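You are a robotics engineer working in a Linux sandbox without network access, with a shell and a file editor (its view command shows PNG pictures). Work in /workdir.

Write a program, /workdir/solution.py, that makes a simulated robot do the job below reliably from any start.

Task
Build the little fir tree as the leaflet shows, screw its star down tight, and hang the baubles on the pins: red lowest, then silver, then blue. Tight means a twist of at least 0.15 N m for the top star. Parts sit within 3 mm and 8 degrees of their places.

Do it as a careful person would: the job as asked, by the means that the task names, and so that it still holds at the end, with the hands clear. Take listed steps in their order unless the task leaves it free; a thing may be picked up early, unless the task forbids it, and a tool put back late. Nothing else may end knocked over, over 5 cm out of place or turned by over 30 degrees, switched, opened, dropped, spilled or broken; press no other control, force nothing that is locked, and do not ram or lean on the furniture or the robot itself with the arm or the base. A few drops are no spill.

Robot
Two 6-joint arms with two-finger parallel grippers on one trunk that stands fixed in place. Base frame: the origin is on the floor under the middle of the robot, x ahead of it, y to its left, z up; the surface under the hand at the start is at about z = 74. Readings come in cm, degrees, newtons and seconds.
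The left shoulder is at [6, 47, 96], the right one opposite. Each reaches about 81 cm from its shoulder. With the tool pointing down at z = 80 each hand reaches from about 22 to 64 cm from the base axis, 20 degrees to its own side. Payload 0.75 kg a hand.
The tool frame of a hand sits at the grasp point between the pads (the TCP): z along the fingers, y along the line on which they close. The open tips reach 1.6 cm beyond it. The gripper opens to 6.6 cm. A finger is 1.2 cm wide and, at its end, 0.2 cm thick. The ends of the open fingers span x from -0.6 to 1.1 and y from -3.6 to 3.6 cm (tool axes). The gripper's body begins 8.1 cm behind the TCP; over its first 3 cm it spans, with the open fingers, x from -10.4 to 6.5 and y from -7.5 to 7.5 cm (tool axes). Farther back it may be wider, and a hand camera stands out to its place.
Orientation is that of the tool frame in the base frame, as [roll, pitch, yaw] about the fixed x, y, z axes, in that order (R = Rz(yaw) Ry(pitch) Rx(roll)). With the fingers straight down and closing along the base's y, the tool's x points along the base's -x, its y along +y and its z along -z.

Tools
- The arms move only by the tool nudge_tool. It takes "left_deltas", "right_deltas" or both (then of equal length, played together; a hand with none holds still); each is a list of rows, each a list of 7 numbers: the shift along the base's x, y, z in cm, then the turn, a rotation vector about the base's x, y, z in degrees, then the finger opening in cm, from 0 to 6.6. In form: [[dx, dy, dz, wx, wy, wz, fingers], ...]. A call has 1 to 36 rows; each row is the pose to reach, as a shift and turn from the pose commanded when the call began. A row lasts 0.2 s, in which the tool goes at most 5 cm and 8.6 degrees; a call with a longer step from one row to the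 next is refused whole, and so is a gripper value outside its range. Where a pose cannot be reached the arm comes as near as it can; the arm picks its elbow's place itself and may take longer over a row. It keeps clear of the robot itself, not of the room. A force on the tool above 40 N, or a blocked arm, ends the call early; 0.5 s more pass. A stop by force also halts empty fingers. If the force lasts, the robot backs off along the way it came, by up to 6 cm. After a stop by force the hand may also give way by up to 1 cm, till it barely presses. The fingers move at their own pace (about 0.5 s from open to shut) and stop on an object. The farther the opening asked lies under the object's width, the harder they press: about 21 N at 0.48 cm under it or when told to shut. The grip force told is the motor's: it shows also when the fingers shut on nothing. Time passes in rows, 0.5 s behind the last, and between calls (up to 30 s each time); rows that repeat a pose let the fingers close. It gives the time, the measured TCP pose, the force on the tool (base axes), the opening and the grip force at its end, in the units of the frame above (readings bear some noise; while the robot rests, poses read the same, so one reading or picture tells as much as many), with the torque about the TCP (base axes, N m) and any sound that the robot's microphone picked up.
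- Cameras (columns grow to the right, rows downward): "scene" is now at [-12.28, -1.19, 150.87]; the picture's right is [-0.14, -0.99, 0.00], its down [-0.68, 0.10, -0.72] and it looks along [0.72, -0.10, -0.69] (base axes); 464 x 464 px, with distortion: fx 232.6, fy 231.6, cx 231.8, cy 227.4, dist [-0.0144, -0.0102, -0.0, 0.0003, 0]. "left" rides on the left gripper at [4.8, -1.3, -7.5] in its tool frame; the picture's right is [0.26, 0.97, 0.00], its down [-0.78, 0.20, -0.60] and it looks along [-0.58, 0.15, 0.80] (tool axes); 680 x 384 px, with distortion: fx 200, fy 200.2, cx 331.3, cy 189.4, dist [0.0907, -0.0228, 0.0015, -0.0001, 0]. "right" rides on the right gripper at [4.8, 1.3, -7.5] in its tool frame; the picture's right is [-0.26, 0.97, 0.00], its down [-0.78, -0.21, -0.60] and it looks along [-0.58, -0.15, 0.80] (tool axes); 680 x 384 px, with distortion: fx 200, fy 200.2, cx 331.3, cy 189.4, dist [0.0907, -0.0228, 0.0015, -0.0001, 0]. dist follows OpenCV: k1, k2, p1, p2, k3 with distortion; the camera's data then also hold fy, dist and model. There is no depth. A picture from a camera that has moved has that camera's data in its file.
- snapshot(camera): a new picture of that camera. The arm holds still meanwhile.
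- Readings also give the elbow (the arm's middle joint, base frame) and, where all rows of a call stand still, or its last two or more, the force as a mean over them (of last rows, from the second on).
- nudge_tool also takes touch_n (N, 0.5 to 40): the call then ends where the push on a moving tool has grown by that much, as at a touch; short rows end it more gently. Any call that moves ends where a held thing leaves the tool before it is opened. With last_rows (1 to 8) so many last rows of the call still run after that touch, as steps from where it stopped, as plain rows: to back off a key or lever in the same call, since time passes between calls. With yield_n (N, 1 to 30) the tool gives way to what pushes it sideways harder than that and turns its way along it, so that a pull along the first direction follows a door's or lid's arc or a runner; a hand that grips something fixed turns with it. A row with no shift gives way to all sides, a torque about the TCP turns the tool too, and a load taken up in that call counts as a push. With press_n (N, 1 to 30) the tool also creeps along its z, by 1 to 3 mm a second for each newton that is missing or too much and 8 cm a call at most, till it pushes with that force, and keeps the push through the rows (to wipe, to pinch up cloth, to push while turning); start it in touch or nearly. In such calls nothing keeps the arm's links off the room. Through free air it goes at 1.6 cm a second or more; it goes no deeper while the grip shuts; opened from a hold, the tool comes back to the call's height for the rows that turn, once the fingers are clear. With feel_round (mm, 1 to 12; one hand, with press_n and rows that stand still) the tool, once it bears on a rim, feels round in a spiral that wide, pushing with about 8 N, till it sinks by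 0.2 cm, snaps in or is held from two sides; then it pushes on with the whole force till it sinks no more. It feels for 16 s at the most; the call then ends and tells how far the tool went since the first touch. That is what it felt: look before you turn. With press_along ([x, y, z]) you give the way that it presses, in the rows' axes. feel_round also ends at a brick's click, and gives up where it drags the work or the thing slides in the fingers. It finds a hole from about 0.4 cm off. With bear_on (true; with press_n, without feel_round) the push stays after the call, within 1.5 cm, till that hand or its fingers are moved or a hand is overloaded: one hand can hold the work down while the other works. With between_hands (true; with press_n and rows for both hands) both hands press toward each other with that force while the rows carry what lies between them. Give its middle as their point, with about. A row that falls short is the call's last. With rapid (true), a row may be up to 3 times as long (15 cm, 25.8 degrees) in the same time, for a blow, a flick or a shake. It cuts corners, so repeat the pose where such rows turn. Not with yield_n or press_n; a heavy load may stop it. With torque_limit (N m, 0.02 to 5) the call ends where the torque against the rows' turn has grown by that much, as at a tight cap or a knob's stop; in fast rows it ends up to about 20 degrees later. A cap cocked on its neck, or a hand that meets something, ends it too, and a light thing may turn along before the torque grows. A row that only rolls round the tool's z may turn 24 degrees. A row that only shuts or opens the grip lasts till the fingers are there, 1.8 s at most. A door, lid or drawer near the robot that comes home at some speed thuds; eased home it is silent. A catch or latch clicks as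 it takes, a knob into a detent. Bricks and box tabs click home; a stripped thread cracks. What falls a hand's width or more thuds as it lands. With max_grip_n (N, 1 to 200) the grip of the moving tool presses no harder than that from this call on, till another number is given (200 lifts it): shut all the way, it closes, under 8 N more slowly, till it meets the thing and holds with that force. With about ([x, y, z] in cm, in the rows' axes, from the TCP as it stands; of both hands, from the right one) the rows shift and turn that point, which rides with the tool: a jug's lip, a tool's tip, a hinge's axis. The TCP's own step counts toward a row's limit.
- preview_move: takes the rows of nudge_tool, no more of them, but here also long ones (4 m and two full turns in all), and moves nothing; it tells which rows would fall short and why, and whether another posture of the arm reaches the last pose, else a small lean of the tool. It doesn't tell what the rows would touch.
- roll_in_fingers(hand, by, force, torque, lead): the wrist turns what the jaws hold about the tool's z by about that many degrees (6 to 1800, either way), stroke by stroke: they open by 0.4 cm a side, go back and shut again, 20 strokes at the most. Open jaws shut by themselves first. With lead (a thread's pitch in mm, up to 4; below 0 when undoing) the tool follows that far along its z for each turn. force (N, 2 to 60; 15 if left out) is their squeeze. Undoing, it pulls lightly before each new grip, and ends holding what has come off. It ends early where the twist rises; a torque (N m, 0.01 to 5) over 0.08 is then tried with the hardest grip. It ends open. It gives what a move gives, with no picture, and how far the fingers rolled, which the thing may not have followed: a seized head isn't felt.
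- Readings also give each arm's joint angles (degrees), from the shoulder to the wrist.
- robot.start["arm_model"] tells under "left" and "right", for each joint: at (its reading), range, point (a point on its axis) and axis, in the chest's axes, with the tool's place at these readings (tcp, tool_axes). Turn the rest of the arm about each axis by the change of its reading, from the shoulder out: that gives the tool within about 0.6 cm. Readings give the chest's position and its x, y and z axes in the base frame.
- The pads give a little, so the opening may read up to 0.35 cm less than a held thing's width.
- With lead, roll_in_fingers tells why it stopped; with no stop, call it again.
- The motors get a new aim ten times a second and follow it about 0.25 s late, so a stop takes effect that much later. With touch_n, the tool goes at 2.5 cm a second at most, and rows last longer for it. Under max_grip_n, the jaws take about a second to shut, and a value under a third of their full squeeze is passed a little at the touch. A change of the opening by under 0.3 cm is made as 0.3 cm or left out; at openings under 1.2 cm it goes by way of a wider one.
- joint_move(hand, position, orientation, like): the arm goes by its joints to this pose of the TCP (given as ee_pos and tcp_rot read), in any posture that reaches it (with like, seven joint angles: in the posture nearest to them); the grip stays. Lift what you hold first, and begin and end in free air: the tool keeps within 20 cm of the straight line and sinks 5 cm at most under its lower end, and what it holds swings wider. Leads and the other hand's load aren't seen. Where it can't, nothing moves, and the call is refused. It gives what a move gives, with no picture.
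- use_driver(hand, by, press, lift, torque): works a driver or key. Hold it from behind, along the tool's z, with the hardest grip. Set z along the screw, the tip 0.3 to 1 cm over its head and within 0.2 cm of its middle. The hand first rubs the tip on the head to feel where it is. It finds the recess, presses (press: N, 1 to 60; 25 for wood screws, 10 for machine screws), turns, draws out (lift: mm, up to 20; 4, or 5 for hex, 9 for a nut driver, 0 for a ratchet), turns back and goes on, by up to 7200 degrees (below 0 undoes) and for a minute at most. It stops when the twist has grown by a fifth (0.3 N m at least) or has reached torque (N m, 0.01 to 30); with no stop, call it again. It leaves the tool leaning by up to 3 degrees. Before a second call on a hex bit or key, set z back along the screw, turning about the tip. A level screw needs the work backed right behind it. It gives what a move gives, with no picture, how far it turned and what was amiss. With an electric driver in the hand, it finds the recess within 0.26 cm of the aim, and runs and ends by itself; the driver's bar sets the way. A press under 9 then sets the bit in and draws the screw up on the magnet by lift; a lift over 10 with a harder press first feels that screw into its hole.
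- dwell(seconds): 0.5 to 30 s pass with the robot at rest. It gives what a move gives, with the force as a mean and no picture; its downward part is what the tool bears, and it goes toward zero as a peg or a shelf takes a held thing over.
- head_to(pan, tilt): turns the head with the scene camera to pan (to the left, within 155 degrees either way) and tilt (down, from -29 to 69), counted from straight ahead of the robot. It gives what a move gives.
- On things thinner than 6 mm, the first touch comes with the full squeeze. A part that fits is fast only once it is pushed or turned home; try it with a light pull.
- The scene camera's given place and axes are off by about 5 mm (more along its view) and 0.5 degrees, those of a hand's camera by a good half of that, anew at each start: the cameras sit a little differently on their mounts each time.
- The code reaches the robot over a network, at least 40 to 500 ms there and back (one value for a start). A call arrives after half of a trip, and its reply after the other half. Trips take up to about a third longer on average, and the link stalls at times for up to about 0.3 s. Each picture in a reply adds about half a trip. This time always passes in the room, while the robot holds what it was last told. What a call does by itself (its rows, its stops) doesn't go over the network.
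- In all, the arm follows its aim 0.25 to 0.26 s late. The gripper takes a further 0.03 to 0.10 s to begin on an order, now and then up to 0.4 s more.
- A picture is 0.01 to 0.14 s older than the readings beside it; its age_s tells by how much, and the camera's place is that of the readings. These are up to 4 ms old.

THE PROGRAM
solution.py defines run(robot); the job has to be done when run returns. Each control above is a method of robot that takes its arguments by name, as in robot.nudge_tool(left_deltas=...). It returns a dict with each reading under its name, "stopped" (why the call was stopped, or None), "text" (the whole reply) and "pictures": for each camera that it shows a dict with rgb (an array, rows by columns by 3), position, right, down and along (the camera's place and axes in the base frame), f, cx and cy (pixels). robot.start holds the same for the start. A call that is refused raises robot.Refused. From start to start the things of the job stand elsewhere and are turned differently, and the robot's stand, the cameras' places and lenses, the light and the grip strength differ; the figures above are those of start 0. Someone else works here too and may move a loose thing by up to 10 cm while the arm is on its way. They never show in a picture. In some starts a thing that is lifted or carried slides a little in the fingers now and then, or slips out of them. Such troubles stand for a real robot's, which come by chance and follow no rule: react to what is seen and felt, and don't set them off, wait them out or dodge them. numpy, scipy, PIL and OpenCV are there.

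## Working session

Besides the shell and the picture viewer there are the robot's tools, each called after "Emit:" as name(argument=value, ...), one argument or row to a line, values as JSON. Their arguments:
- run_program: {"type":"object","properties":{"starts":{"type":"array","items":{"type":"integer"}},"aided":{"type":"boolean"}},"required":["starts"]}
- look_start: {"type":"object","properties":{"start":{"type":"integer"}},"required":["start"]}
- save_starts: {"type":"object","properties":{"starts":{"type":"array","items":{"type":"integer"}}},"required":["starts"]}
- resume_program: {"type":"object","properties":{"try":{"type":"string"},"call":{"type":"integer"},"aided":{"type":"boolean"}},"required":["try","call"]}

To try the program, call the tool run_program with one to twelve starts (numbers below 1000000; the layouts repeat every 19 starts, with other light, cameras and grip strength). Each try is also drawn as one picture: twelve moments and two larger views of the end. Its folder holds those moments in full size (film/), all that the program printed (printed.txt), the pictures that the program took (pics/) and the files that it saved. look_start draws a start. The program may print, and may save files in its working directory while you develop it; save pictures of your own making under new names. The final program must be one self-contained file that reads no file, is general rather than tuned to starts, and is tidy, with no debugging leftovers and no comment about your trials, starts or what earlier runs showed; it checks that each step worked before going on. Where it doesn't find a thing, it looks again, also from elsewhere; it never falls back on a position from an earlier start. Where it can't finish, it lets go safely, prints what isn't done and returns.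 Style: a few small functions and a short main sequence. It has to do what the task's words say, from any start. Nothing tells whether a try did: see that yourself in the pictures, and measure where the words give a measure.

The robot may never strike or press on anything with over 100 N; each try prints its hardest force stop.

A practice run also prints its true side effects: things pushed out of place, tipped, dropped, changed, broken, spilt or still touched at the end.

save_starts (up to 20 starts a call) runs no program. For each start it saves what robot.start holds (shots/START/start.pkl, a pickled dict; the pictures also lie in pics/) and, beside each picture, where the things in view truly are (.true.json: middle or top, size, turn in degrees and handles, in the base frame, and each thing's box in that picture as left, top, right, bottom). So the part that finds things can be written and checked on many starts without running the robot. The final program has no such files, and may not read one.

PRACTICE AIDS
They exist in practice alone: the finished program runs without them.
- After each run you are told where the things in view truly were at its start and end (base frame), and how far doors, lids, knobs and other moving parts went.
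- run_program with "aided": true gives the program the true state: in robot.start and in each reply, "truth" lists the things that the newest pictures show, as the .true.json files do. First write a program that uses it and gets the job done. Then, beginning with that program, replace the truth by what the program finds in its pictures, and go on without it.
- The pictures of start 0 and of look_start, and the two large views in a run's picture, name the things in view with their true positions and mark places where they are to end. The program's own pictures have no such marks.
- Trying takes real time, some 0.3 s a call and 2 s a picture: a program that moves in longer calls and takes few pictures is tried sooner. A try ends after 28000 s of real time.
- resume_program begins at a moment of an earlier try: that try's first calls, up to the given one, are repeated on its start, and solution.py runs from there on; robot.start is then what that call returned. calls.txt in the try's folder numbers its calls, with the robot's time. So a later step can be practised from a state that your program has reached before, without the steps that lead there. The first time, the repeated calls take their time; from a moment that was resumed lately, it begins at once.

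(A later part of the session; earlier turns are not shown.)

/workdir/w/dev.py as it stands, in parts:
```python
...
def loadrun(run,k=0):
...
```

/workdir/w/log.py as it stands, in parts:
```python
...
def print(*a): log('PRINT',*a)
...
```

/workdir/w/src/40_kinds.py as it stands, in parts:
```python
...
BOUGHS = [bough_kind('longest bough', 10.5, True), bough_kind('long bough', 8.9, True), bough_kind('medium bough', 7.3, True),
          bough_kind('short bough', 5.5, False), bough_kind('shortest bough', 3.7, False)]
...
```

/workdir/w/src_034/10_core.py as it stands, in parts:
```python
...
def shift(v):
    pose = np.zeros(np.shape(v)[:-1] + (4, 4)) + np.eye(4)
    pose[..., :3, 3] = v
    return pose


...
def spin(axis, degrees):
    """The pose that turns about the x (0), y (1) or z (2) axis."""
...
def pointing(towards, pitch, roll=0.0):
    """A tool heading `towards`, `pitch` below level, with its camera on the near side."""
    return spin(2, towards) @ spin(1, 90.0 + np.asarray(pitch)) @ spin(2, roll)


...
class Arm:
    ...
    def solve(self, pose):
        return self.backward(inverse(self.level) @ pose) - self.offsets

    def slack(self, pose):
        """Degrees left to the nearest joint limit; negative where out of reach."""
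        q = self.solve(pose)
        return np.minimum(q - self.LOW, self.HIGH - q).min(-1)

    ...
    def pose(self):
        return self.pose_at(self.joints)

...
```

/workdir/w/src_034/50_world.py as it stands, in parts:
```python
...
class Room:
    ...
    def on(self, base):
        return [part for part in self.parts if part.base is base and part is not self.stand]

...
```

```bash
cd /workdir/w; export OMP_NUM_THREADS=1 OPENBLAS_NUM_THREADS=1; sed -n '/^class Arm/,$p' src/10_core.py; cat > t44.py <<'E'
from dev import *
room=loadrun('/tmp/m3001',-1); p=[p for p in room.on(None) if p.kind is BOUGHS[1]][0]; arm=room.arms[0]
print(arm.LOW,arm.HIGH)
for pitch in (60,75,90,105,120):
  for lean in (0,12,20,28):
    out=[]
    for side in (0,180):
      for sg in (1,-1):
        T=p.pose@pointing(side,pitch,0)@spin(0,sg*lean)@shift(-1.0*Z)
        if T[0,2]>p.pose[0,2]*-1-0.01: out.append('%.2f: %.1f %.1f %s'%(T[0,2],arm.slack(T),arm.slack(T@shift(-6*Z)),arm.solve(T).round()))
    print(pitch,lean,out[:2])
E
python t44.py
```

```text
class Arm:
    """One arm. Joint vectors are motor readings; `offsets` make them true angles."""

    UPPER, FORE, HAND, BEND = 30.59, 30.0, 19.97, 11.31
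    LOW = np.array([-170, -60, 24, -160, 14, -168])
    HIGH = np.array([170, 66, 172, 160, 120, 168])

    def __init__(self, robot, side):
        self.robot, self.side, self.partner = robot, side, None
        self.sign = 1 if side == 'left' else -1
        waist = robot.start['arm_model'][side]['point'][1]
        self.shoulder = np.add(waist, robot.start['chest position'])
        self.offsets, self.level, self.gains = np.zeros(6), np.eye(4), np.ones(3, np.float32)
        self.take(robot.start)
        self.anchor()
        self.opening = OPEN
        self.rest = shift([26, 36 * self.sign, 108]) @ pointing(-20 * self.sign, 85)
        self.given_mount = inverse(self.reading) @ camera_pose(robot.start['pictures'][side])
        self.mount = self.given_mount

    def forward(self, q):
        q = np.moveaxis(np.asarray(q, float), -1, 0)
        elbow = shift(self.shoulder) @ spin(2, -self.sign * q[0]) @ spin(1, q[1] + self.BEND) @ shift(self.UPPER * Z)
        wrist = elbow @ spin(1, q[2] - self.BEND) @ shift(self.FORE * Z) @ spin(2, -self.sign * q[3])
        return wrist @ spin(1, q[4]) @ spin(2, -self.sign * q[5]) @ shift(self.HAND * Z)

    def backward(self, pose):
        wrist = place(pose) - self.HAND * pose[..., :3, 2] - self.shoulder
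        span, waist = length(wrist), heading(wrist)
        a, b = self.UPPER, self.FORE
        elbow = np.degrees(np.arccos(np.clip((span ** 2 - a * a - b * b) / (2 * a * b), -1, 1)))
        lift = np.degrees(np.arccos(np.clip((span ** 2 + a * a - b * b) / (2 * a * span), -1, 1)))
        lean = angle(wrist, Z) - lift
        m = spin(1, -lean - elbow) @ spin(2, -waist) @ pose
        twist, roll = heading(m[..., :3, 2]), heading(m[..., 2, :3] * [-1, 1, 1])
        return np.stack([-self.sign * waist, lean - self.BEND, elbow + self.BEND,
                         -self.sign * twist, angle(m[..., :3, 2], Z), -self.sign * roll], -1)

    def pose_at(self, q):
        return self.level @ self.forward(q + self.offsets)

    def solve(self, pose):
        return self.backward(inverse(self.level) @ pose) - self.offsets

    def slack(self, pose):
        """Degrees left to the nearest joint limit; negative where out of reach."""
        q = self.solve(pose)
        return np.minimum(q - self.LOW, self.HIGH - q).min(-1)

    def links(self, poses):
        """Balls that cover the forearm and the elbow."""
        q = self.solve(poses)
        waist = shift(self.shoulder) @ spin(2, -self.sign * q[..., 0])
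        elbow = place(waist @ spin(1, q[..., 1] + self.BEND) @ shift(self.UPPER * Z))
        wrist = place(poses) - self.HAND * poses[..., :3, 2]
        points = [elbow + t * (wrist - elbow) for t in np.linspace(0, 1, 7)] + [0.8 * elbow + 0.2 * self.shoulder]
        return with_radius(np.stack(points, -2), 4.0)

    def balls(self, pose):
        """Balls for the arm and its hand at this pose."""
        return np.r_[self.links(pose), with_radius(carry(pose, hand_points(self.width)), 0.2)]

    def roll(self, pose):
        """How far the wrist is rolled about the tool's z at this pose."""
        return -self.sign * self.solve(pose)[..., 5]

    @property
    def pose(self):
        return self.pose_at(self.joints)

    def take(self, reply):
        side = self.side
        self.reading = shift(reply[side + '_ee_pos'])
        self.reading[:3, :3] = Rotation.from_euler('xyz', reply[side + '_tcp_rot'], degrees=True).as_matrix()
        self.joints = self.backward(self.reading)
        self.torque = np.array(reply[side + '_torque'])
        self.width = reply[side + '_grip_width']

    def command(self, q, travel):
        """The joint aim that makes up for sag, and for friction against `travel`."""
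        reach = length((place(self.forward(q) @ shift(-self.HAND * Z)) - self.shoulder)[:2])
        sag = np.array([0, 0.026 * reach, 0.35, 0, 0.05, 0])
        friction = np.array([0.14, 0.0175 * reach, 0.3, 0.18, 0.24, 0.12])
        return q - sag + friction * np.clip(travel / 0.1, -1, 1)

    def aims(self, path):
        """The poses to command, one a row, along a list of joint vectors."""
        aims, last, travel = [self.aim], self.joints, np.zeros(6)
        for q in path:
            if np.any(q != last):
                travel = q - last
            by = difference(self.forward(self.command(q, travel)), aims[-1])
            count = int(max(length(by[:3]) / 4.7, length(by[3:]) / 8.2)) + 1
            aims += [moved(aims[-1], by * (k + 1) / count) for k in range(count)]
            last = q
        return aims[1:]

    def follow(self, path):
        """Runs along a list of joint vectors."""
        aims = self.aims(path)
        for first in range(0, len(aims), 36):
            self.goal = path[-1]
            stop = self.nudge(aims[first:first + 36])
            if stop:
                raise Trouble(f'the {self.side} arm {stop}')

    def nudge(self, aims, **options):
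        """Commands these poses in one call; returns why it was stopped, if it was."""
        rows = [[*difference(aim, self.aim).tolist(), self.opening] for aim in aims]
        reply = self.robot.nudge_tool(**{self.side + '_deltas': rows}, **options)
        stop = reply['stopped'] or ('fell short' if f'{self.side} hand out of reach' in reply['text'] else None)
        self.aim = aims[-1]
        for arm in self, self.partner:      # an arm at rest still creeps by millimetres
            arm.take(reply)
            if stop:
                arm.anchor()
        return stop

    def anchor(self):
        """Takes the measured pose for the commanded one, which is only roughly known after a stop."""
        self.aim, self.goal, self.exact = self.reading, self.joints, False

    def joint_path(self, q, detour=0.0, count=1):
        """Evenly timed joint vectors that lead to q, bulging out by `detour` on the way."""
        t = np.linspace(0, 1, 41)[:, None]
        way = self.goal + t * (q - self.goal) + (1 - (2 * t - 1) ** 4) * detour
        poses = self.forward(way)
        rows = np.maximum(length(np.diff(place(poses), axis=0)) / 3.0,
                          length(rotation_of(poses[1:] @ inverse(poses[:-1]))) / 5.5)
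        clock = np.r_[0, np.cumsum(rows + 1e-6)]
        ticks = np.linspace(0, clock[-1], max(count, int(np.ceil(clock[-1]))) + 1)[1:]
        return np.array([np.interp(ticks, clock, joint) for joint in way.T]).T

    def line_path(self, poses, step=2.0):
        path, start = [], self.pose_at(self.goal)
        for pose in poses:
            by = difference(pose, start)
            count = max(1, int(np.ceil(max(length(by[:3]) / step, length(by[3:]) / min(5.5, 4 * step)))))
            path += [self.solve(moved(start, by * (k + 1) / count)) for k in range(count)]
            start = pose
        return path

    def line(self, *poses, step=2.0):
        self.follow(self.line_path(poses, step))

    def jump(self, pose):
        """Goes there by the robot's own joint move, which also fixes the commanded pose."""
        q = self.solve(pose)
        aim = self.forward(self.command(q, np.zeros(6)))
        euler = Rotation.from_matrix(aim[:3, :3]).as_euler('xyz', degrees=True)
        self.take(self.robot.joint_move(hand=self.side, position=place(aim).tolist(),
                                        orientation=euler.tolist(), like=np.insert(q, 2, 0).tolist()))
        self.aim, self.goal, self.exact = aim, q, True

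    def grip(self, opening, force=200):
        self.opening = float(opening)
        self.nudge([self.aim] * 2, max_grip_n=force)

    def look(self):
        view = View(self.robot.snapshot(camera=self.side)['pictures'][self.side], self)
        self.joints = view.joints
        return view


def camera_pose(picture):
    axes = np.array([picture['right'], picture['down'], picture['along']]).T
    pose = shift(picture['position'])
    pose[:3, :3] = Rotation.from_matrix(axes).as_matrix()
    return pose
[-170  -60   24 -160   14 -168] [170  66 172 160 120 168]
60 0 ['-0.27: -16.3 -12.7 [ 17.  82.  11. -27. 111.  94.]', '-0.27: -16.3 -12.7 [ 17.  82.  11. -27. 111.  94.]']
60 12 ['-0.07: -9.3 -12.7 [ 18.  75.  24. -27.  95.  97.]', '-0.13: -0.9 0.2 [ -2.  67.  41.  28.  83. -93.]']
60 20 ['0.06: 3.4 6.9 [ 18.  63.  49. -29.  76. 103.]', '0.01: 7.7 12.9 [ -2.  58.  58.  30.  68. -97.]']
60 28 ['0.20: 10.3 16.4 [ 18.  56.  63. -33.  62. 108.]', '0.15: 13.7 20.8 [  -2.   52.   70.   34.   54. -102.]']
75 0 ['-0.32: -14.6 -12.7 [ 12.  81.  11. -13. 110.  94.]', '-0.32: -14.6 -12.7 [ 12.  81.  11. -13. 110.  94.]']
75 12 ['-0.12: -4.7 -12.7 [ 13.  71.  29. -14.  90.  97.]', '-0.15: -0.6 -0.4 [  3.  67.  38.  14.  84. -89.]']
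75 20 ['0.02: 6.4 10.8 [ 13.  60.  51. -15.  72. 100.]', '-0.01: 8.6 14.0 [  3.  57.  56.  15.  67. -91.]']
75 28 ['0.16: 13.0 19.9 [ 13.  53.  65. -18.  57. 103.]', '0.13: 14.8 22.2 [  3.  51.  69.  16.  53. -93.]']
90 0 ['-0.35: -13.9 -12.7 [  8.  80.  11.   1. 109.  94.]', '-0.35: -13.9 -12.7 [  8.  80.  11.   1. 109.  94.]']
90 12 ['-0.14: -1.8 -9.5 [ 8. 68. 34.  0. 87. 95.]', '-0.14: -1.8 -9.5 [  8.  68.  34.   0.  87. -85.]']
90 20 ['-0.01: 8.2 13.3 [ 8. 58. 54. -0. 69. 95.]', '-0.01: 8.2 13.3 [  8.  58.  54.  -0.  69. -85.]']
90 28 ['0.13: 14.5 21.9 [ 8. 51. 67. -1. 54. 96.]', '0.13: 14.5 21.9 [  8.  51.  67.  -1.  54. -84.]']
105 0 ['-0.35: -14.5 -12.7 [  3.  80.  11.  15. 108.  94.]', '-0.35: -14.5 -12.7 [  3.  80.  11.  15. 108.  94.]']
105 12 ['-0.15: -0.6 -0.4 [ 3. 67. 38. 14. 84. 91.]', '-0.12: -4.7 -12.7 [ 13.  71.  29. -14.  90. -83.]']
105 20 ['-0.01: 8.6 14.0 [ 3. 57. 56. 15. 67. 89.]', '0.02: 6.4 10.8 [ 13.  60.  51. -15.  72. -80.]']
105 28 ['0.13: 14.8 22.2 [ 3. 51. 69. 16. 53. 87.]', '0.16: 13.0 19.9 [ 13.  53.  65. -18.  57. -77.]']
120 0 ['-0.33: -16.3 -12.7 [ -2.  82.  11.  29. 107.  94.]', '-0.33: -16.3 -12.7 [ -2.  82.  11.  29. 107.  94.]']
120 12 ['-0.13: -0.9 0.2 [-2. 67. 41. 28. 83. 87.]', '-0.07: -9.3 -12.7 [ 18.  75.  24. -27.  95. -83.]']
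120 20 ['0.01: 7.7 12.9 [-2. 58. 58. 30. 68. 83.]', '0.06: 3.4 6.9 [ 18.  63.  49. -29.  76. -77.]']
120 28 ['0.15: 13.7 20.8 [-2. 52. 70. 34. 54. 78.]', '0.20: 10.3 16.4 [ 18.  56.  63. -33.  62. -72.]']
```

```bash
cd /workdir; ls; wc -l w/src/*.py; ps aux | grep -E "mix|python" | head
```

```text
__pycache__
pics
runs
shots
solution.py
start0
w
   299 w/src/10_core.py
    67 w/src/15_room.py
   183 w/src/20_view.py
   150 w/src/30_shapes.py
   146 w/src/40_kinds.py
   140 w/src/45_find.py
   132 w/src/50_world.py
   293 w/src/60_plans.py
   411 w/src/70_moves.py
   403 w/src/80_job.py
  2224 total
agent    24420  0.0  0.0   4320  2624 ?        S    22:30   0:00 grep -E mix|python
```

```bash
cd /workdir/w; cat src/40_kinds.py; diff -r src src_034
```

```text
# ------------------------------------------------------------------- parts

TABLE, BOARD = 74.0, 74.8
POT, POST, STUD = 4.0, 18.2, 19.8
STAR_FOOT, RING, PIN_SLOPE = 2.75, 2.4, 20
WIRE, DARK, GOLD, GREEN = range(4)


@dataclass(eq=False)
class Grip:
    """A way to take a part: across its axis at the height `anchor`, from one of so many sides, within these angles."""
    width: float
    anchor: float = 0.0
    sides: int = 360
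    pitches: tuple = (0, 360)
    rolls: tuple = (0, 0)
    leans: tuple = (0, 0)
    depths: tuple = (0.3, 1.25)
    pad: float = 0.28
    slide: float = 0.0          # how far off the middle it may be taken, along its x
    dip: float = 0.0            # how much deeper the fingers go than planned, at the risk of a light touch

    @property
    def opening(self):
        return self.width + 1.3

    def grasps(self, u):
        """Tool poses in the part's frame, from rows of four numbers between 0 and 1."""
        side, share = np.divmod(self.sides * u[:, 0], 1)
        spot = shift(self.anchor * Z + np.outer(2 * share - 1, self.slide * X))
        pitch, roll, lean, depth = (np.interp(u[:, k], [0, 1], span)
                                    for k, span in ((1, self.pitches), (2, self.rolls), (2, self.leans), (3, self.depths)))
        aim = pointing(360 / self.sides * side, pitch, roll) @ spin(0, lean)
        return spot @ aim @ shift(-self.pad * X - depth[:, None] * Z)


@dataclass(eq=False)
class Kind:
    """A sort of part, with z along the way it stands on the tree."""
    name: str
    tint: tuple                 # its colour as log(red / green), log(blue / green)
    shape: np.ndarray           # its edges
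    blob: np.ndarray            # edges that look alike however it lies
    core: np.ndarray            # points that show its colour
    balls: np.ndarray           # balls that cover it
    tilts: tuple                # the ways it may lie
    heights: tuple              # how high its origin may lie above the floor
    grip: Grip
    rise: float = 0.0           # how far it reaches below its origin when upright
    marks: np.ndarray = None
    reach: float = 0.0          # a bough's half length

    def shown(self, poses, views, blur=0):
        """How well its edges and marks show at each pose."""
        score = evidence(self.shape, poses, views, blur)[0]
        return score if self.marks is None else 0.65 * score + 0.35 * staining(self.marks, poses, views)

    def likeness(self, tints):
        return np.exp(-(length(tints - self.tint) / (0.17 + 0.3 * length(self.tint))) ** 2)


def stand_kind():
    square = mirrored([[0.444, 0.444]])
    post = [edges(between([x, y, 5], [x, y, POST], 0.8), Z, np.sign(x) * X, np.sign(y) * Y) for x, y in square]
    pot = rim(5.85, POT - 0.08, 0, 90, 40)
    top = [contour(square, POST, 1, 0.3), rod(18.8 * Z, 19.6 * Z, 0.28, 0.15), rim(0.2, STUD, 90, 45, 8)]
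    balls = np.r_[with_radius(between(POT * Z, STUD * Z, 0.8), 0.6), with_radius(circle(4.9, 3, 24), 1.1),
                  with_radius(np.r_[circle(3.1, 2.5, 12), circle(1.2, 2.5, 4)], 1.6)]
    return Kind('stand', (0.84, 0.03), np.concatenate([pot] + post + top), pot, circle(4, POT, 8), balls, (0,), (0,),
                Grip(0.89, anchor=14.5, sides=4, pitches=(45, 90), depths=(0, 0.3)))


def sleeve_kind():
    ends = [np.r_[rim(0.65, 1.3 * s, 90 * s, 90 * s, 16), rim(1.5, 1.3 * s, 90 * s, 0, 24)] for s in (1, -1)]
    balls = with_radius(np.r_[circle(0.9, 0.7, 8), circle(0.9, -0.7, 8)], 0.75)
    return Kind('sleeve', (0.33, -0.22), np.concatenate([rod(-1.3 * Z, 1.3 * Z, 1.5)] + ends), ball(1.65),
                circle(1, 0, 4), balls, (0, 30, 90), (1.3, 1.7, 2.1), Grip(3.0), 1.3)


def bead_kind():
    ends = [np.r_[rim(0.65, 0.9 * s, 90 * s, 90 * s, 16, 1.5), rim(0.95, 0.9 * s, 90 * s, 40 * s, weight=0.6),
                  rim(1.25, 0.485 * s, 40 * s, 0, weight=0.8)] for s in (1, -1)]
    return Kind('bead', (0.25, -0.32), np.concatenate([rod(-0.48 * Z, 0.48 * Z, 1.25)] + ends), ball(1.25),
                circle(0.9, 0, 4), with_radius(circle(0.4, 0, 6), 0.9), (0, 45, 90), (0.9, 1.3, 1.7), Grip(2.5), 0.9,
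                np.concatenate([marks(circle(0.35, 0.9 * s, 5), DARK, s * Z) for s in (1, -1)]))


def bough_kind(name, reach, pinned):
    widths = np.array([[1.4, 1.5], [0.6 * reach, 1.26], [reach, 0.6]])
    snow = [[0.8 * reach, 0], [0.714 * reach, -0.84], [reach - 0.15, -0.5], [reach - 0.15, 0.5], [0.714 * reach, 0.84]]
    end = contour(snow, 0.5, 1, 0.4, walls=False)
    along = np.linspace(0.5 - reach, reach - 0.5, int(2 * reach))
    inset = np.interp(np.abs(along), *widths.T) - 0.55
    balls = with_radius(np.concatenate([np.c_[along, side * inset, 0 * along] for side in (-1, 1)]), 0.62)
    if pinned:
        pin = [reach + 0.2, 0, -0.04], [reach + 1.7, 0, 0.5]
        end = np.r_[end, rod(*pin, 0.135, 0.4)]
        balls = np.r_[balls, with_radius(np.r_[between(*pin, 0.4), between(*pin, 0.4) * [-1, 1, 1]], 0.25)]
    hole = contour(mirrored([[0.47, 0.47]]), 0.5, 1, 0.25, walls=False)
    shape = np.r_[slab(mirrored(widths), -0.5, 0.5, 0.8), hole, end, posed(end, spin(2, 180))]
    return Kind(name, (-0.4, -0.22), shape, rim(0.52, 0.5, 90, 90, 16), circle(1, 0.3, 6), balls, (0, 18),
                (0.5, 0.9, 1.3, 1.7, 2.1), Grip(3.0, sides=2, pitches=(30, 150), depths=(0.7, 1.6)), 0.5, reach=reach)


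def star_kind():
    corners = circle(1, 0, 20)[(5 + 2 * np.arange(10)) % 20, :2] * np.tile([[2.3], [1.15]], (5, 1))
    plate = posed(slab(corners, -0.4, 0.4, 0.38), spin(0, 90))
    plate = plate[(plate[:, 2] > -1) | (np.abs(plate[:, 0]) > 1.22)]
    collar = np.r_[rim(1.2, 0, -90, 0, 24), rim(1.2, 1.2, 0, 45, 24, 0.6),
                   rod(0.1 * Z, 1.1 * Z, 1.2), rim(0.31, 0, -90, -90, 10)]
    points = np.c_[corners[::2, 0], np.zeros(5), corners[::2, 1]]
    balls = np.r_[with_radius(0.85 * points, 0.45), with_radius(0.4 * points, 0.7), with_radius(circle(0.6, -2.15, 6), 0.7)]
    return Kind('star', (0.2, -0.9), np.r_[plate, posed(collar, shift(-STAR_FOOT * Z))], None,
                0.4 * points, balls, (0, 90, 92, 102), (0.7, 1.2, 1.7), Grip(2.6, anchor=-2.2, depths=(0.5, 1.55)), STAR_FOOT,
                marks(np.r_[0.7 * points, circle(0.8, -2.3, 5)], GOLD))


def bauble_kind(colour, tint):
    spokes = circle(1, 0, 20)[:, ::-1]
    ring = RING * Z + 0.75 * spokes
    wire = [edges(ring, np.cross(X, spokes), radius=r) for r in (0.09, -0.09)]
    fitting = np.concatenate([rod(1.3 * Z, 1.6 * Z, 0.375, 0.15)] + wire)
    fitting[:, 6:12] = np.tile(shadowed(fitting[:, :3], 1.29), 2)
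    shape = np.r_[ball(1.29), rim(0.375, 1.6, 90, 0, 10), fitting]
    balls = np.r_[[[0, 0, 0, 1.3]], with_radius(RING * Z + circle(0.65, 0, 8)[:, ::-1], 0.25)]
    return Kind(colour + ' bauble', tint, shape, ball(1.29), circle(0.8, 0, 4), balls, (0, 80, 112, 140), (1.3, 1.7, 2.1),
                Grip(2.6, rolls=(0, 360)), 1.3, marks(ring, WIRE, shadowed(ring, 1.29)))


STAND, SLEEVE, BEAD, STAR = stand_kind(), sleeve_kind(), bead_kind(), star_kind()
BOUGHS = [bough_kind('longest bough', 10.5, True), bough_kind('long bough', 8.9, True), bough_kind('medium bough', 7.3, True),
          bough_kind('short bough', 5.5, False), bough_kind('shortest bough', 3.7, False)]
BAUBLES = [bauble_kind('red', (1.9, 0.2)), bauble_kind('silver', (0.07, -0.02)), bauble_kind('blue', (-0.86, 0.54))]
STACK = [SLEEVE, BOUGHS[0], BEAD, BOUGHS[1], BEAD, BOUGHS[2], BEAD, BOUGHS[3], BEAD, BOUGHS[4]]
KIT = [*BOUGHS, STAR, *2 * BAUBLES, *4 * [BEAD], SLEEVE]
ASKEW = Grip(3.0, sides=2, pitches=(60, 120), leans=(-12, 12), depths=(1.0, 2.1), dip=0.5)
BY_PLATE = Grip(0.8, anchor=0.3, sides=2, pitches=(90, 90), depths=(0.5, 0.7), pad=0.0)


def clearing_grips(kind):
    """Ways to get a part out of an awkward place, the boldest last."""
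    if kind in BOUGHS:
        return [ASKEW, replace(ASKEW, width=2.8, pitches=(25, 155), slide=0.55 * kind.reach)]
    return [kind.grip, replace(kind.grip, depths=np.add(kind.grip.depths, 0.5), dip=0.5)]
diff -r src/40_kinds.py src_034/40_kinds.py
22d21
<     slide: float = 0.0          # how far off the middle it may be taken, along its x
31,32c30
<         side, share = np.divmod(self.sides * u[:, 0], 1)
<         spot = shift(self.anchor * Z + np.outer(2 * share - 1, self.slide * X))
---
>         side = 360 / self.sides * np.floor(self.sides * u[:, 0])
35,36c33
<         aim = pointing(360 / self.sides * side, pitch, roll) @ spin(0, lean)
<         return spot @ aim @ shift(-self.pad * X - depth[:, None] * Z)
---
>         return shift(self.anchor * Z) @ pointing(side, pitch, roll) @ spin(0, lean) @ shift(-self.pad * X - depth[:, None] * Z)
140,146d136
< 
< 
< def clearing_grips(kind):
<     """Ways to get a part out of an awkward place, the boldest last."""
<     if kind in BOUGHS:
<         return [ASKEW, replace(ASKEW, width=2.8, pitches=(25, 155), slide=0.55 * kind.reach)]
<     return [kind.grip, replace(kind.grip, depths=np.add(kind.grip.depths, 0.5), dip=0.5)]
diff -r src/60_plans.py src_034/60_plans.py
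168a169
>         self.grip = ASKEW if part.kind in BOUGHS else self.grip
182,183c183
<         remote = np.maximum(length((spots - room.arms[0].shoulder)[:, :2]) - 54, 0) * (self.kind in BOUGHS)
<         return raised(pose, 4, 0), length(tilt) / 60 + remote / 8, bound
---
>         return raised(pose, 4, 0), length(tilt) / 60, bound
253c253
< def plan_pick(room, arm, part, grip, liking=np.zeros(3)):
---
> def plan_pick(room, arm, part, liking=np.zeros(3)):
256,257c256,257
<         grasps = grip.grasps(u)
<         stages, cost, bound = taking(room, arm, part, grip, grasps)
---
>         grasps = part.kind.grip.grasps(u)
>         stages, cost, bound = taking(room, arm, part, part.kind.grip, grasps)
266c266
<             first = plan_pick(room, giver, part, part.kind.grip, RANDOM.normal(size=3) * 0.4)
---
>             first = plan_pick(room, giver, part, RANDOM.normal(size=3) * 0.4)
diff -r src/70_moves.py src_034/70_moves.py
218,227d217
< def picking_arm(room, part):
<     """The nearer arm; for a bough if possible the left one, which alone gets every bough onto the post."""
<     arm = nearer_arm(room, place(part.pose))
<     if part.kind in BOUGHS and arm.side == 'right':
<         with contextlib.suppress(Trouble):
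<             plan_pick(room, arm.partner, part, clearing_grips(part.kind)[-1])
<             return arm.partner
<     return arm
< 
< 
240c230,231
<     arm, point = picking_arm(room, part), place(part.pose)
---
>     point = place(part.pose)
>     arm = nearer_arm(room, point)
331,338c322,326
<     for grip in clearing_grips(part.kind):
<         target.grip = grip
<         grasp = cost_of(plan_move, room, arm, part, target)[0]
<         if grasp is not None:
<             pick(room, arm, part, grip, grasp, views)
<             lay_down(room, part)
<             return True
<     return False
---
>     grasp = cost_of(plan_move, room, arm, part, target)[0]
>     if grasp is not None:
>         pick(room, arm, part, target.grip, grasp, views)
>         lay_down(room, part)
>     return grasp is not None
```

```bash
cd /workdir/w; cat src/60_plans.py
```

```text
# ---------------------------------------------------------------- planning
# A way of doing something is made from a row of numbers between 0 and 1, and the search
# keeps the row whose poses leave most room. Poses come as [step along the way, row, 4, 4].

TIGHT, WIDE, HOVER = 0.4, 2.0, 6.0


@dataclass
class Stage:
    """Straight moves of one arm through these tool poses, each of which should keep its margin."""
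    arm: Arm
    poses: np.ndarray
    opening: float
    obstacles: np.ndarray
    margins: tuple
    loaded: bool = False


def ease(room, stages, cost, bound):
    """For each row the least share of any margin that it keeps. Only the most promising are tried in full."""
    score = np.minimum(bound, 1.5) + np.zeros(len(cost))
    for stage in stages:
        leaps = np.abs(np.diff(stage.arm.solve(stage.poses), axis=0)).max((0, 2), initial=0)
        lowest = (stage.poses[..., 2, :3] @ hand_points(stage.opening).T).min(-1) + stage.poses[..., 2, 3]
        score = np.min([score, stage.arm.slack(stage.poses).min(0) / 6, (90 - leaps) / 10, (lowest.min(0) - TABLE) / TIGHT], 0)
    tried = np.union1d(np.argsort(cost - score)[:150], np.flatnonzero(score > 0.6)[:200])
    result = score - 100
    for stage in stages:
        for poses, margin in zip(stage.poses, stage.margins):
            gaps = room.gap(stage.arm, poses[tried], stage.opening, stage.obstacles, stage.loaded)
            score[tried] = np.minimum(score[tried], gaps / margin)
    result[tried] = score[tried]
    return result


def choose(room, design, size, what, count=4000):
    """The best result of `design`, and its cost. `design` turns rows into (stages, cost, bound on ease, results)."""
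    for _ in range(3):
        u = RANDOM.random((count, size))
        for scatter in (0.06, 0.04, 0.02, 0.01, 0):
            stages, cost, bound, results = design(u)
            cost = cost + np.zeros(len(u))
            eases = ease(room, stages, cost, bound)
            order = np.argsort(cost - np.minimum(3 * eases - 1.4, np.minimum(eases, 0.75 + 0.25 * eases)))[:10]
            u = np.clip(np.r_[u[order], np.tile(u[order], (8, 1)) + RANDOM.normal(size=(80, size)) * scatter], 0, 0.9999)
        if eases[order[0]] > 0.45:
            return results[..., order[0], :, :], cost[order[0]] + max(0, 1 - eases[order[0]])
    raise Trouble(f'no room to {what}')


def backed(poses, *distances):
    return np.array([poses @ shift(-distance * Z) for distance in distances])


def raised(poses, *heights):
    return np.array([shift(np.multiply.outer(height, Z)) @ poses for height in heights])


def taking(room, arm, part, grip, grasps):
    """The stages, the cost and the bound on ease of picking the part up with these grasps."""
    tool = part.pose @ grasps
    stages = [Stage(arm, backed(tool, HOVER, 1.5, 0), grip.opening, room.obstacles(arm), (1.2, TIGHT, TIGHT)),
              Stage(arm, raised(tool, 0, 5), grip.width, room.obstacles(arm, [part]), (TIGHT, 1.2))]
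    depth = (inverse(grasps) @ [0, 0, grip.anchor, 1])[:, 2]
    cost = 0.5 * depth + 0.6 * np.abs(tool[:, 2, 1])
    return stages, cost, (hand_gap(grasps, grip.width, part.kind.balls) + 0.5) / TIGHT


def blindness(arm, part, grasps):
    """A cost for grasps that show the hand's own camera a bough edge-on, or hide a bauble's ring from it."""
    if part.kind in BOUGHS:
        return np.maximum(0.5 - np.abs(unit(place(grasps @ arm.mount))[:, 2]), 0)
    if part.kind not in BAUBLES:
        return 0.0
    sight = unit(place(grasps @ arm.mount) - RING * Z)
    line = with_radius(RING * Z + np.linspace(0.5, 6, 8)[:, None] * sight[:, None], 0.7)
    free = np.minimum(hand_gap(grasps, part.kind.grip.width, line), ball_gap(line, part.kind.balls[:1]))
    return 0.5 * np.clip(-free, 0, 1)


def leaving(room, arm, part, target, tool):
    """The stages of bringing the part to its target along these tool poses, letting go and backing off."""
    opening, obstacles = target.grip.opening, np.r_[room.obstacles(skip=[part]), arm.partner.balls(arm.partner.rest)]
    return [Stage(arm, tool, target.grip.width, obstacles, (1.2,) + (TIGHT,) * (len(tool) - 1)),
            Stage(arm, backed(tool[-1], 0, 2.5, target.retreat), opening, obstacles, (TIGHT, TIGHT, 1.5))]


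class Target:
    """Where a part is to go. `ways` makes its poses from the hover to the release, their cost and a bound on their ease."""
    size, grip, retreat = 0, None, 7.0

    def __init__(self, room, kind):
        self.room, self.kind, self.grip = room, kind, self.grip or kind.grip
        self.part = self.arm = self.grasp = None    # what was let go there, by which arm, and from which grasp


class OnPost(Target):
    """The seat of the stack's part number `level`."""
    size = 3

    def __init__(self, room, level):
        super().__init__(room, STACK[level])
        height = POT + 2 * sum(kind.rise for kind in STACK[:level]) + self.kind.rise
        self.seat = upright(height * Z, 90 * (level // 2 % 2))
        self.entry = STUD + self.kind.rise - height

    def ways(self, u):
        if self.kind in BOUGHS:
            turned = spin(2, 180 * np.floor(2 * u[:, 0]))
        else:
            turned = spin(2, 360 * u[:, 0]) @ spin(0, 180 * np.floor(2 * u[:, 1]))
        drop = np.minimum(0.1 + 3 * u[:, 2], self.entry - 2.8).clip(0.1)
        way = raised(self.room.stand.pose @ self.seat @ turned, self.entry + 1.5, (self.entry + drop) / 2, drop)
        return way, 0.25 * drop, 9


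class OnStud(Target):
    """The star's place on the tip of the stud, with room for its first turn."""
    size, grip, retreat = 1, BY_PLATE, 3.5
    TURNS = np.linspace(0, -300, 6)

    def ways(self, u):
        start = upright(place(self.room.stand.pose) + (STUD + STAR_FOOT) * Z, 360 * u[:, 0])
        return np.r_[raised(start, 1.5), start @ spin(2, self.TURNS[:, None])], 0, 9


class OnPin(Target):
    """The pin at one `end` (0 or 180 degrees) of a bough."""
    size = 4
    WAY = np.array([[4, 0, 0], [2.2, 0, 0], [0.75, 0, 0], [0.7, 0, -0.25]])     # of the ring, counted from the pin's root

    def __init__(self, room, tier):
        super().__init__(room, BAUBLES[tier])
        self.tier, self.end = tier, 0

    def choose_end(self, arm):
        """Takes the free pin that is nearest to the arm."""
        hung = [part for part in self.room.on(self.room.stand) if part.kind is self.kind]
        self.end = 0
        along = self.root[:3, 0] * [1, 1, 0]
        towards = place(self.bough.pose) - place(hung[0].pose) if hung else arm.shoulder - place(self.bough.pose)
        self.end = 0 if along @ towards > 0 else 180

    @property
    def bough(self):
        return next(part for part in self.room.parts if part.kind is BOUGHS[self.tier])

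    @property
    def root(self):
        """The pose at the pin's root, with x along the pin."""
        return self.bough.pose @ spin(2, self.end) @ shift([self.bough.kind.reach + 0.1, 0, -0.07]) @ spin(1, -PIN_SLOPE)

    def ways(self, u):
        swing, twist, tip = (2 * u[:, :3] - 1).T * [[60], [35], [22]]
        hanging = spin(0, swing) @ spin(1, tip) @ spin(2, twist + 180 * np.floor(2 * u[:, 3])) @ shift(-RING * Z)
        way = self.root @ shift(self.WAY)[:, None] @ hanging
        return way, (swing / 70) ** 2 + (twist / 45) ** 2 + 0.3 * ((tip - 10) / 30) ** 2, 9


class OnTable(Target):
    """A free, flat spot away from the tree and the boughs' rests, where a part can be laid, if possible as it last lay."""
    size = 5

    def __init__(self, room, part):
        super().__init__(room, part.kind)
        self.load, self.lying = part, shift(-place(part.lay)) @ part.lay

    def ways(self, u):
        room, tilt = self.room, (2 * u[:, 3:] - 1) ** 3 * (30 if self.kind in BOUGHS else 150)
        lying = spin(2, 360 * u[:, 2]) @ turn(np.c_[tilt, 0 * u[:, 0]]) @ self.lying
        lowest = (lying[:, 2, :3] @ self.kind.balls[:, :3].T - self.kind.balls[:, 3]).min(1)
        spots = room.floor(np.c_[room.front + 8 + 26 * u[:, 0], 96 * u[:, 1] - 48, u[:, 0]])
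        pose = shift(spots + np.outer(0.2 - lowest, Z)) @ lying
        reach = self.kind.reach + 2.5
        around = carry(pose, grid([-reach, -reach / 2, 0, reach / 2, reach], [-2.5, 2.5], [-2.5, 2.5]))
        flat = (np.ptp(room.floor(around)[..., 2], axis=1) < 0.1) & (around[..., 0].min(1) > room.front + 3)
        flat &= room.steps[0].gap(spots - 0.5 * Z) > 0
        apart = ball_gap(with_radius(around, 0.0), room.obstacles(skip=[self.load]))
        bound = np.minimum(apart / 2, length((spots - place(room.stand.pose))[:, :2]) - 16) - 9 * ~flat
        remote = np.maximum(length((spots - room.arms[0].shoulder)[:, :2]) - 54, 0) * (self.kind in BOUGHS)
        return raised(pose, 4, 0), length(tilt) / 60 + remote / 8, bound


class WorkSpot(Target):
    """A place on the table where both arms reach the whole tree and one comes straight down on its top."""
    size, YAW = 2, -30

    def ways(self, u):
        room, (left, right) = self.room, self.room.arms
        spots = np.c_[room.front + 6.5 + 20 * u[:, 0], 30 * u[:, 1] - 12, np.full(len(u), TABLE)]
        boards = np.min([step.gap(spots) for step in room.steps], 0)
        loose = ball_gap(with_radius(spots[:, None], 0.0), room.obstacles(skip=[room.stand, *room.stacked]))
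        cost = 0.08 * length(spots - right.shoulder) + 0.15 * np.maximum(36 - spots[:, 0], 0) + 0.2 * np.maximum(10 - loose, 0)
        bound = np.minimum(boards - 5.7, 53.5 - length((spots - left.shoulder)[:, :2]))
        start = room.stand.lay
        way = [upright(spots + share * (place(start) - spots), self.YAW + share * (heading(start[:3, 0]) - self.YAW))
               for share in (0.75, 0.5, 0.25, 0)]
        return np.r_[raised(np.array(way), 2.5)[0], way[-1:]], cost, bound


def plan_move(room, arm, part, target):
    """A grasp that both picks the part up and brings it to its target."""
    def design(u):
        grasps, (way, price, limit) = target.grip.grasps(u), target.ways(u[:, 4:])
        stages, cost, bound = taking(room, arm, part, target.grip, grasps)
        cost += price + blindness(arm, part, grasps)
        return stages + leaving(room, arm, part, target, way @ grasps), cost, np.minimum(bound, limit), grasps
    return choose(room, design, 4 + target.size, f'move the {part.kind.name}', count=12000)


def plan_way(room, arm, part, target):
    """The way to the target for a part as it sits in the hand, and its cost."""
    def design(u):
        way, cost, bound = target.ways(u)
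        return leaving(room, arm, part, target, way @ inverse(part.seat)), cost, bound, way
    return choose(room, design, target.size, f'place the {part.kind.name}', count=1500)


def plan_second_grasp(room, arm, part, first, target, here=False):
    """A grasp for the target that can be made while the other hand holds the part with the grasp `first`, maybe just `here`."""
    grip, holder = target.grip, with_radius(carry(first, hand_points(part.kind.grip.width)), 0.0)
    opened = with_radius(carry(first, hand_points(part.kind.grip.opening)), 0.0)

    def design(u):
        grasps, (way, cost, bound) = grip.grasps(u), target.ways(u[:, 4:])
        gaps = [hand_gap(grasps, grip.width, part.kind.balls) + 0.7, hand_gap(grasps, grip.opening, part.kind.balls),
                hand_gap(grasps, grip.width, opened), hand_gap(grasps, grip.width, holder)]
        gaps += [hand_gap(poses, grip.opening, holder) for poses in backed(grasps, 0, 2)]
        gaps.append(hand_gap(grasps, grip.width, carry_balls(first @ shift(-2 * Z) @ inverse(first), opened)))
        stages = leaving(room, arm, part, target, way @ grasps)
        if here:
            stages.append(Stage(arm, backed(part.pose @ grasps, HOVER, 0), grip.opening, room.obstacles(arm), (1.0, 0.1)))
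        return stages, cost + blindness(arm, part, grasps), np.minimum(np.min(gaps, 0) / TIGHT, bound), grasps
    return choose(room, design, 4 + target.size, f'take the {part.kind.name} over', count=3000)[0]


def plan_meeting(room, part, giver, first, second):
    """A pose of the part at which one hand can give it and the other can take it."""
    obstacles = room.obstacles(skip=[part])

    def design(u):
        poses = shift([28, -20, 84] + u[:, :3] * [26, 40, 30]) @ pointing(360 * u[:, 3], 180 * u[:, 4] - 90, 360 * u[:, 5])
        holds = ((giver, poses @ first), (giver.partner, poses @ second))
        stages = [Stage(arm, backed(tool, 0, HOVER), 4.0, obstacles, (2 * WIDE, WIDE)) for arm, tool in holds]
        one, two = (arm.links(tool) for arm, tool in holds)
        apart = length(one[:, :, None, :3] - two[:, None, :, :3]).min((1, 2)) - 8
        return stages, 0.02 * (poses[:, 2, 3] - 84), apart / 8, poses
    return choose(room, design, 6, f'hand the {part.kind.name} over', count=12000)[0]


def plan_pick(room, arm, part, grip, liking=np.zeros(3)):
    """Any grasp that picks the part up; `liking` favours some directions of the tool."""
    def design(u):
        grasps = grip.grasps(u)
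        stages, cost, bound = taking(room, arm, part, grip, grasps)
        return stages, grasps[:, :3, 2] @ liking + cost, bound, grasps
    return choose(room, design, 4, f'pick the {part.kind.name} up', count=12000)[0]


def plan_handover(room, giver, part, target):
    """A grasp to pick the part up with, from which the other hand can take it to its target."""
    for _ in range(6):
        with contextlib.suppress(Trouble):
            first = plan_pick(room, giver, part, part.kind.grip, RANDOM.normal(size=3) * 0.4)
            plan_meeting(room, part, giver, first, plan_second_grasp(room, giver.partner, part, first, target))
            return first
    raise Trouble(f'no way to hand the {part.kind.name} over')


def plan_look(room, arm, point, distance, rise, earlier):
    """A tool pose whose camera has a free view down on the point, from another side than the earlier views."""
    obstacles = room.obstacles(arm)
    screens = obstacles[(length(obstacles[:, :3] - point) > 2.2) & (length(obstacles[:, :3] - point) < distance)]

    def design(u):
        further = u[:, 5] ** 3
        directed = shift(point) @ pointing(360 * u[:, 0], rise + 50 * u[:, 1] - 25, 360 * u[:, 2])
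        aims = directed @ shift(-np.outer(distance * (1 + further), Z))
        tool = aims @ spin(1, 10 + 22 * u[:, 3]) @ spin(0, 70 * u[:, 4] - 35) @ shift(-place(arm.mount))
        shares = np.linspace(0.3, 0.85, 6)
        sight = place(aims)[:, None] + shares[:, None] * (point - place(aims))[:, None]
        cone = with_radius(sight, 1.8 * shares)
        free = np.min([ball_gap(cone, screens), hand_gap(tool, arm.width, cone),
                       ball_gap(with_radius(carry(inverse(tool), sight), 1.8 * shares), room.load(arm))], 0)
        line = with_radius(point + np.linspace(1.4, 7, 8)[:, None] * unit(place(aims) - point)[:, None], 0.5)
        hidden = -np.minimum(ball_gap(line, screens[screens[:, 3] > 1]), hand_gap(arm.partner.pose, arm.partner.width, line))
        cost = np.abs(arm.solve(tool) - arm.goal).max(-1) / 250 + length(u[:, [1, 3, 4]] - 0.5) ** 2 + 3 * further
        cost += np.maximum(-free, 0) + 2 * np.maximum(hidden, 0)
        cost += sum(np.maximum(50 - angle(place(aims) - point, view.eye - point), 0) / 25 for view in earlier)
        return [Stage(arm, tool[None], arm.width, obstacles, (WIDE,), loaded=True)], cost, 9, tool
    return choose(room, design, 6, 'look', count=8000)[0]
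```

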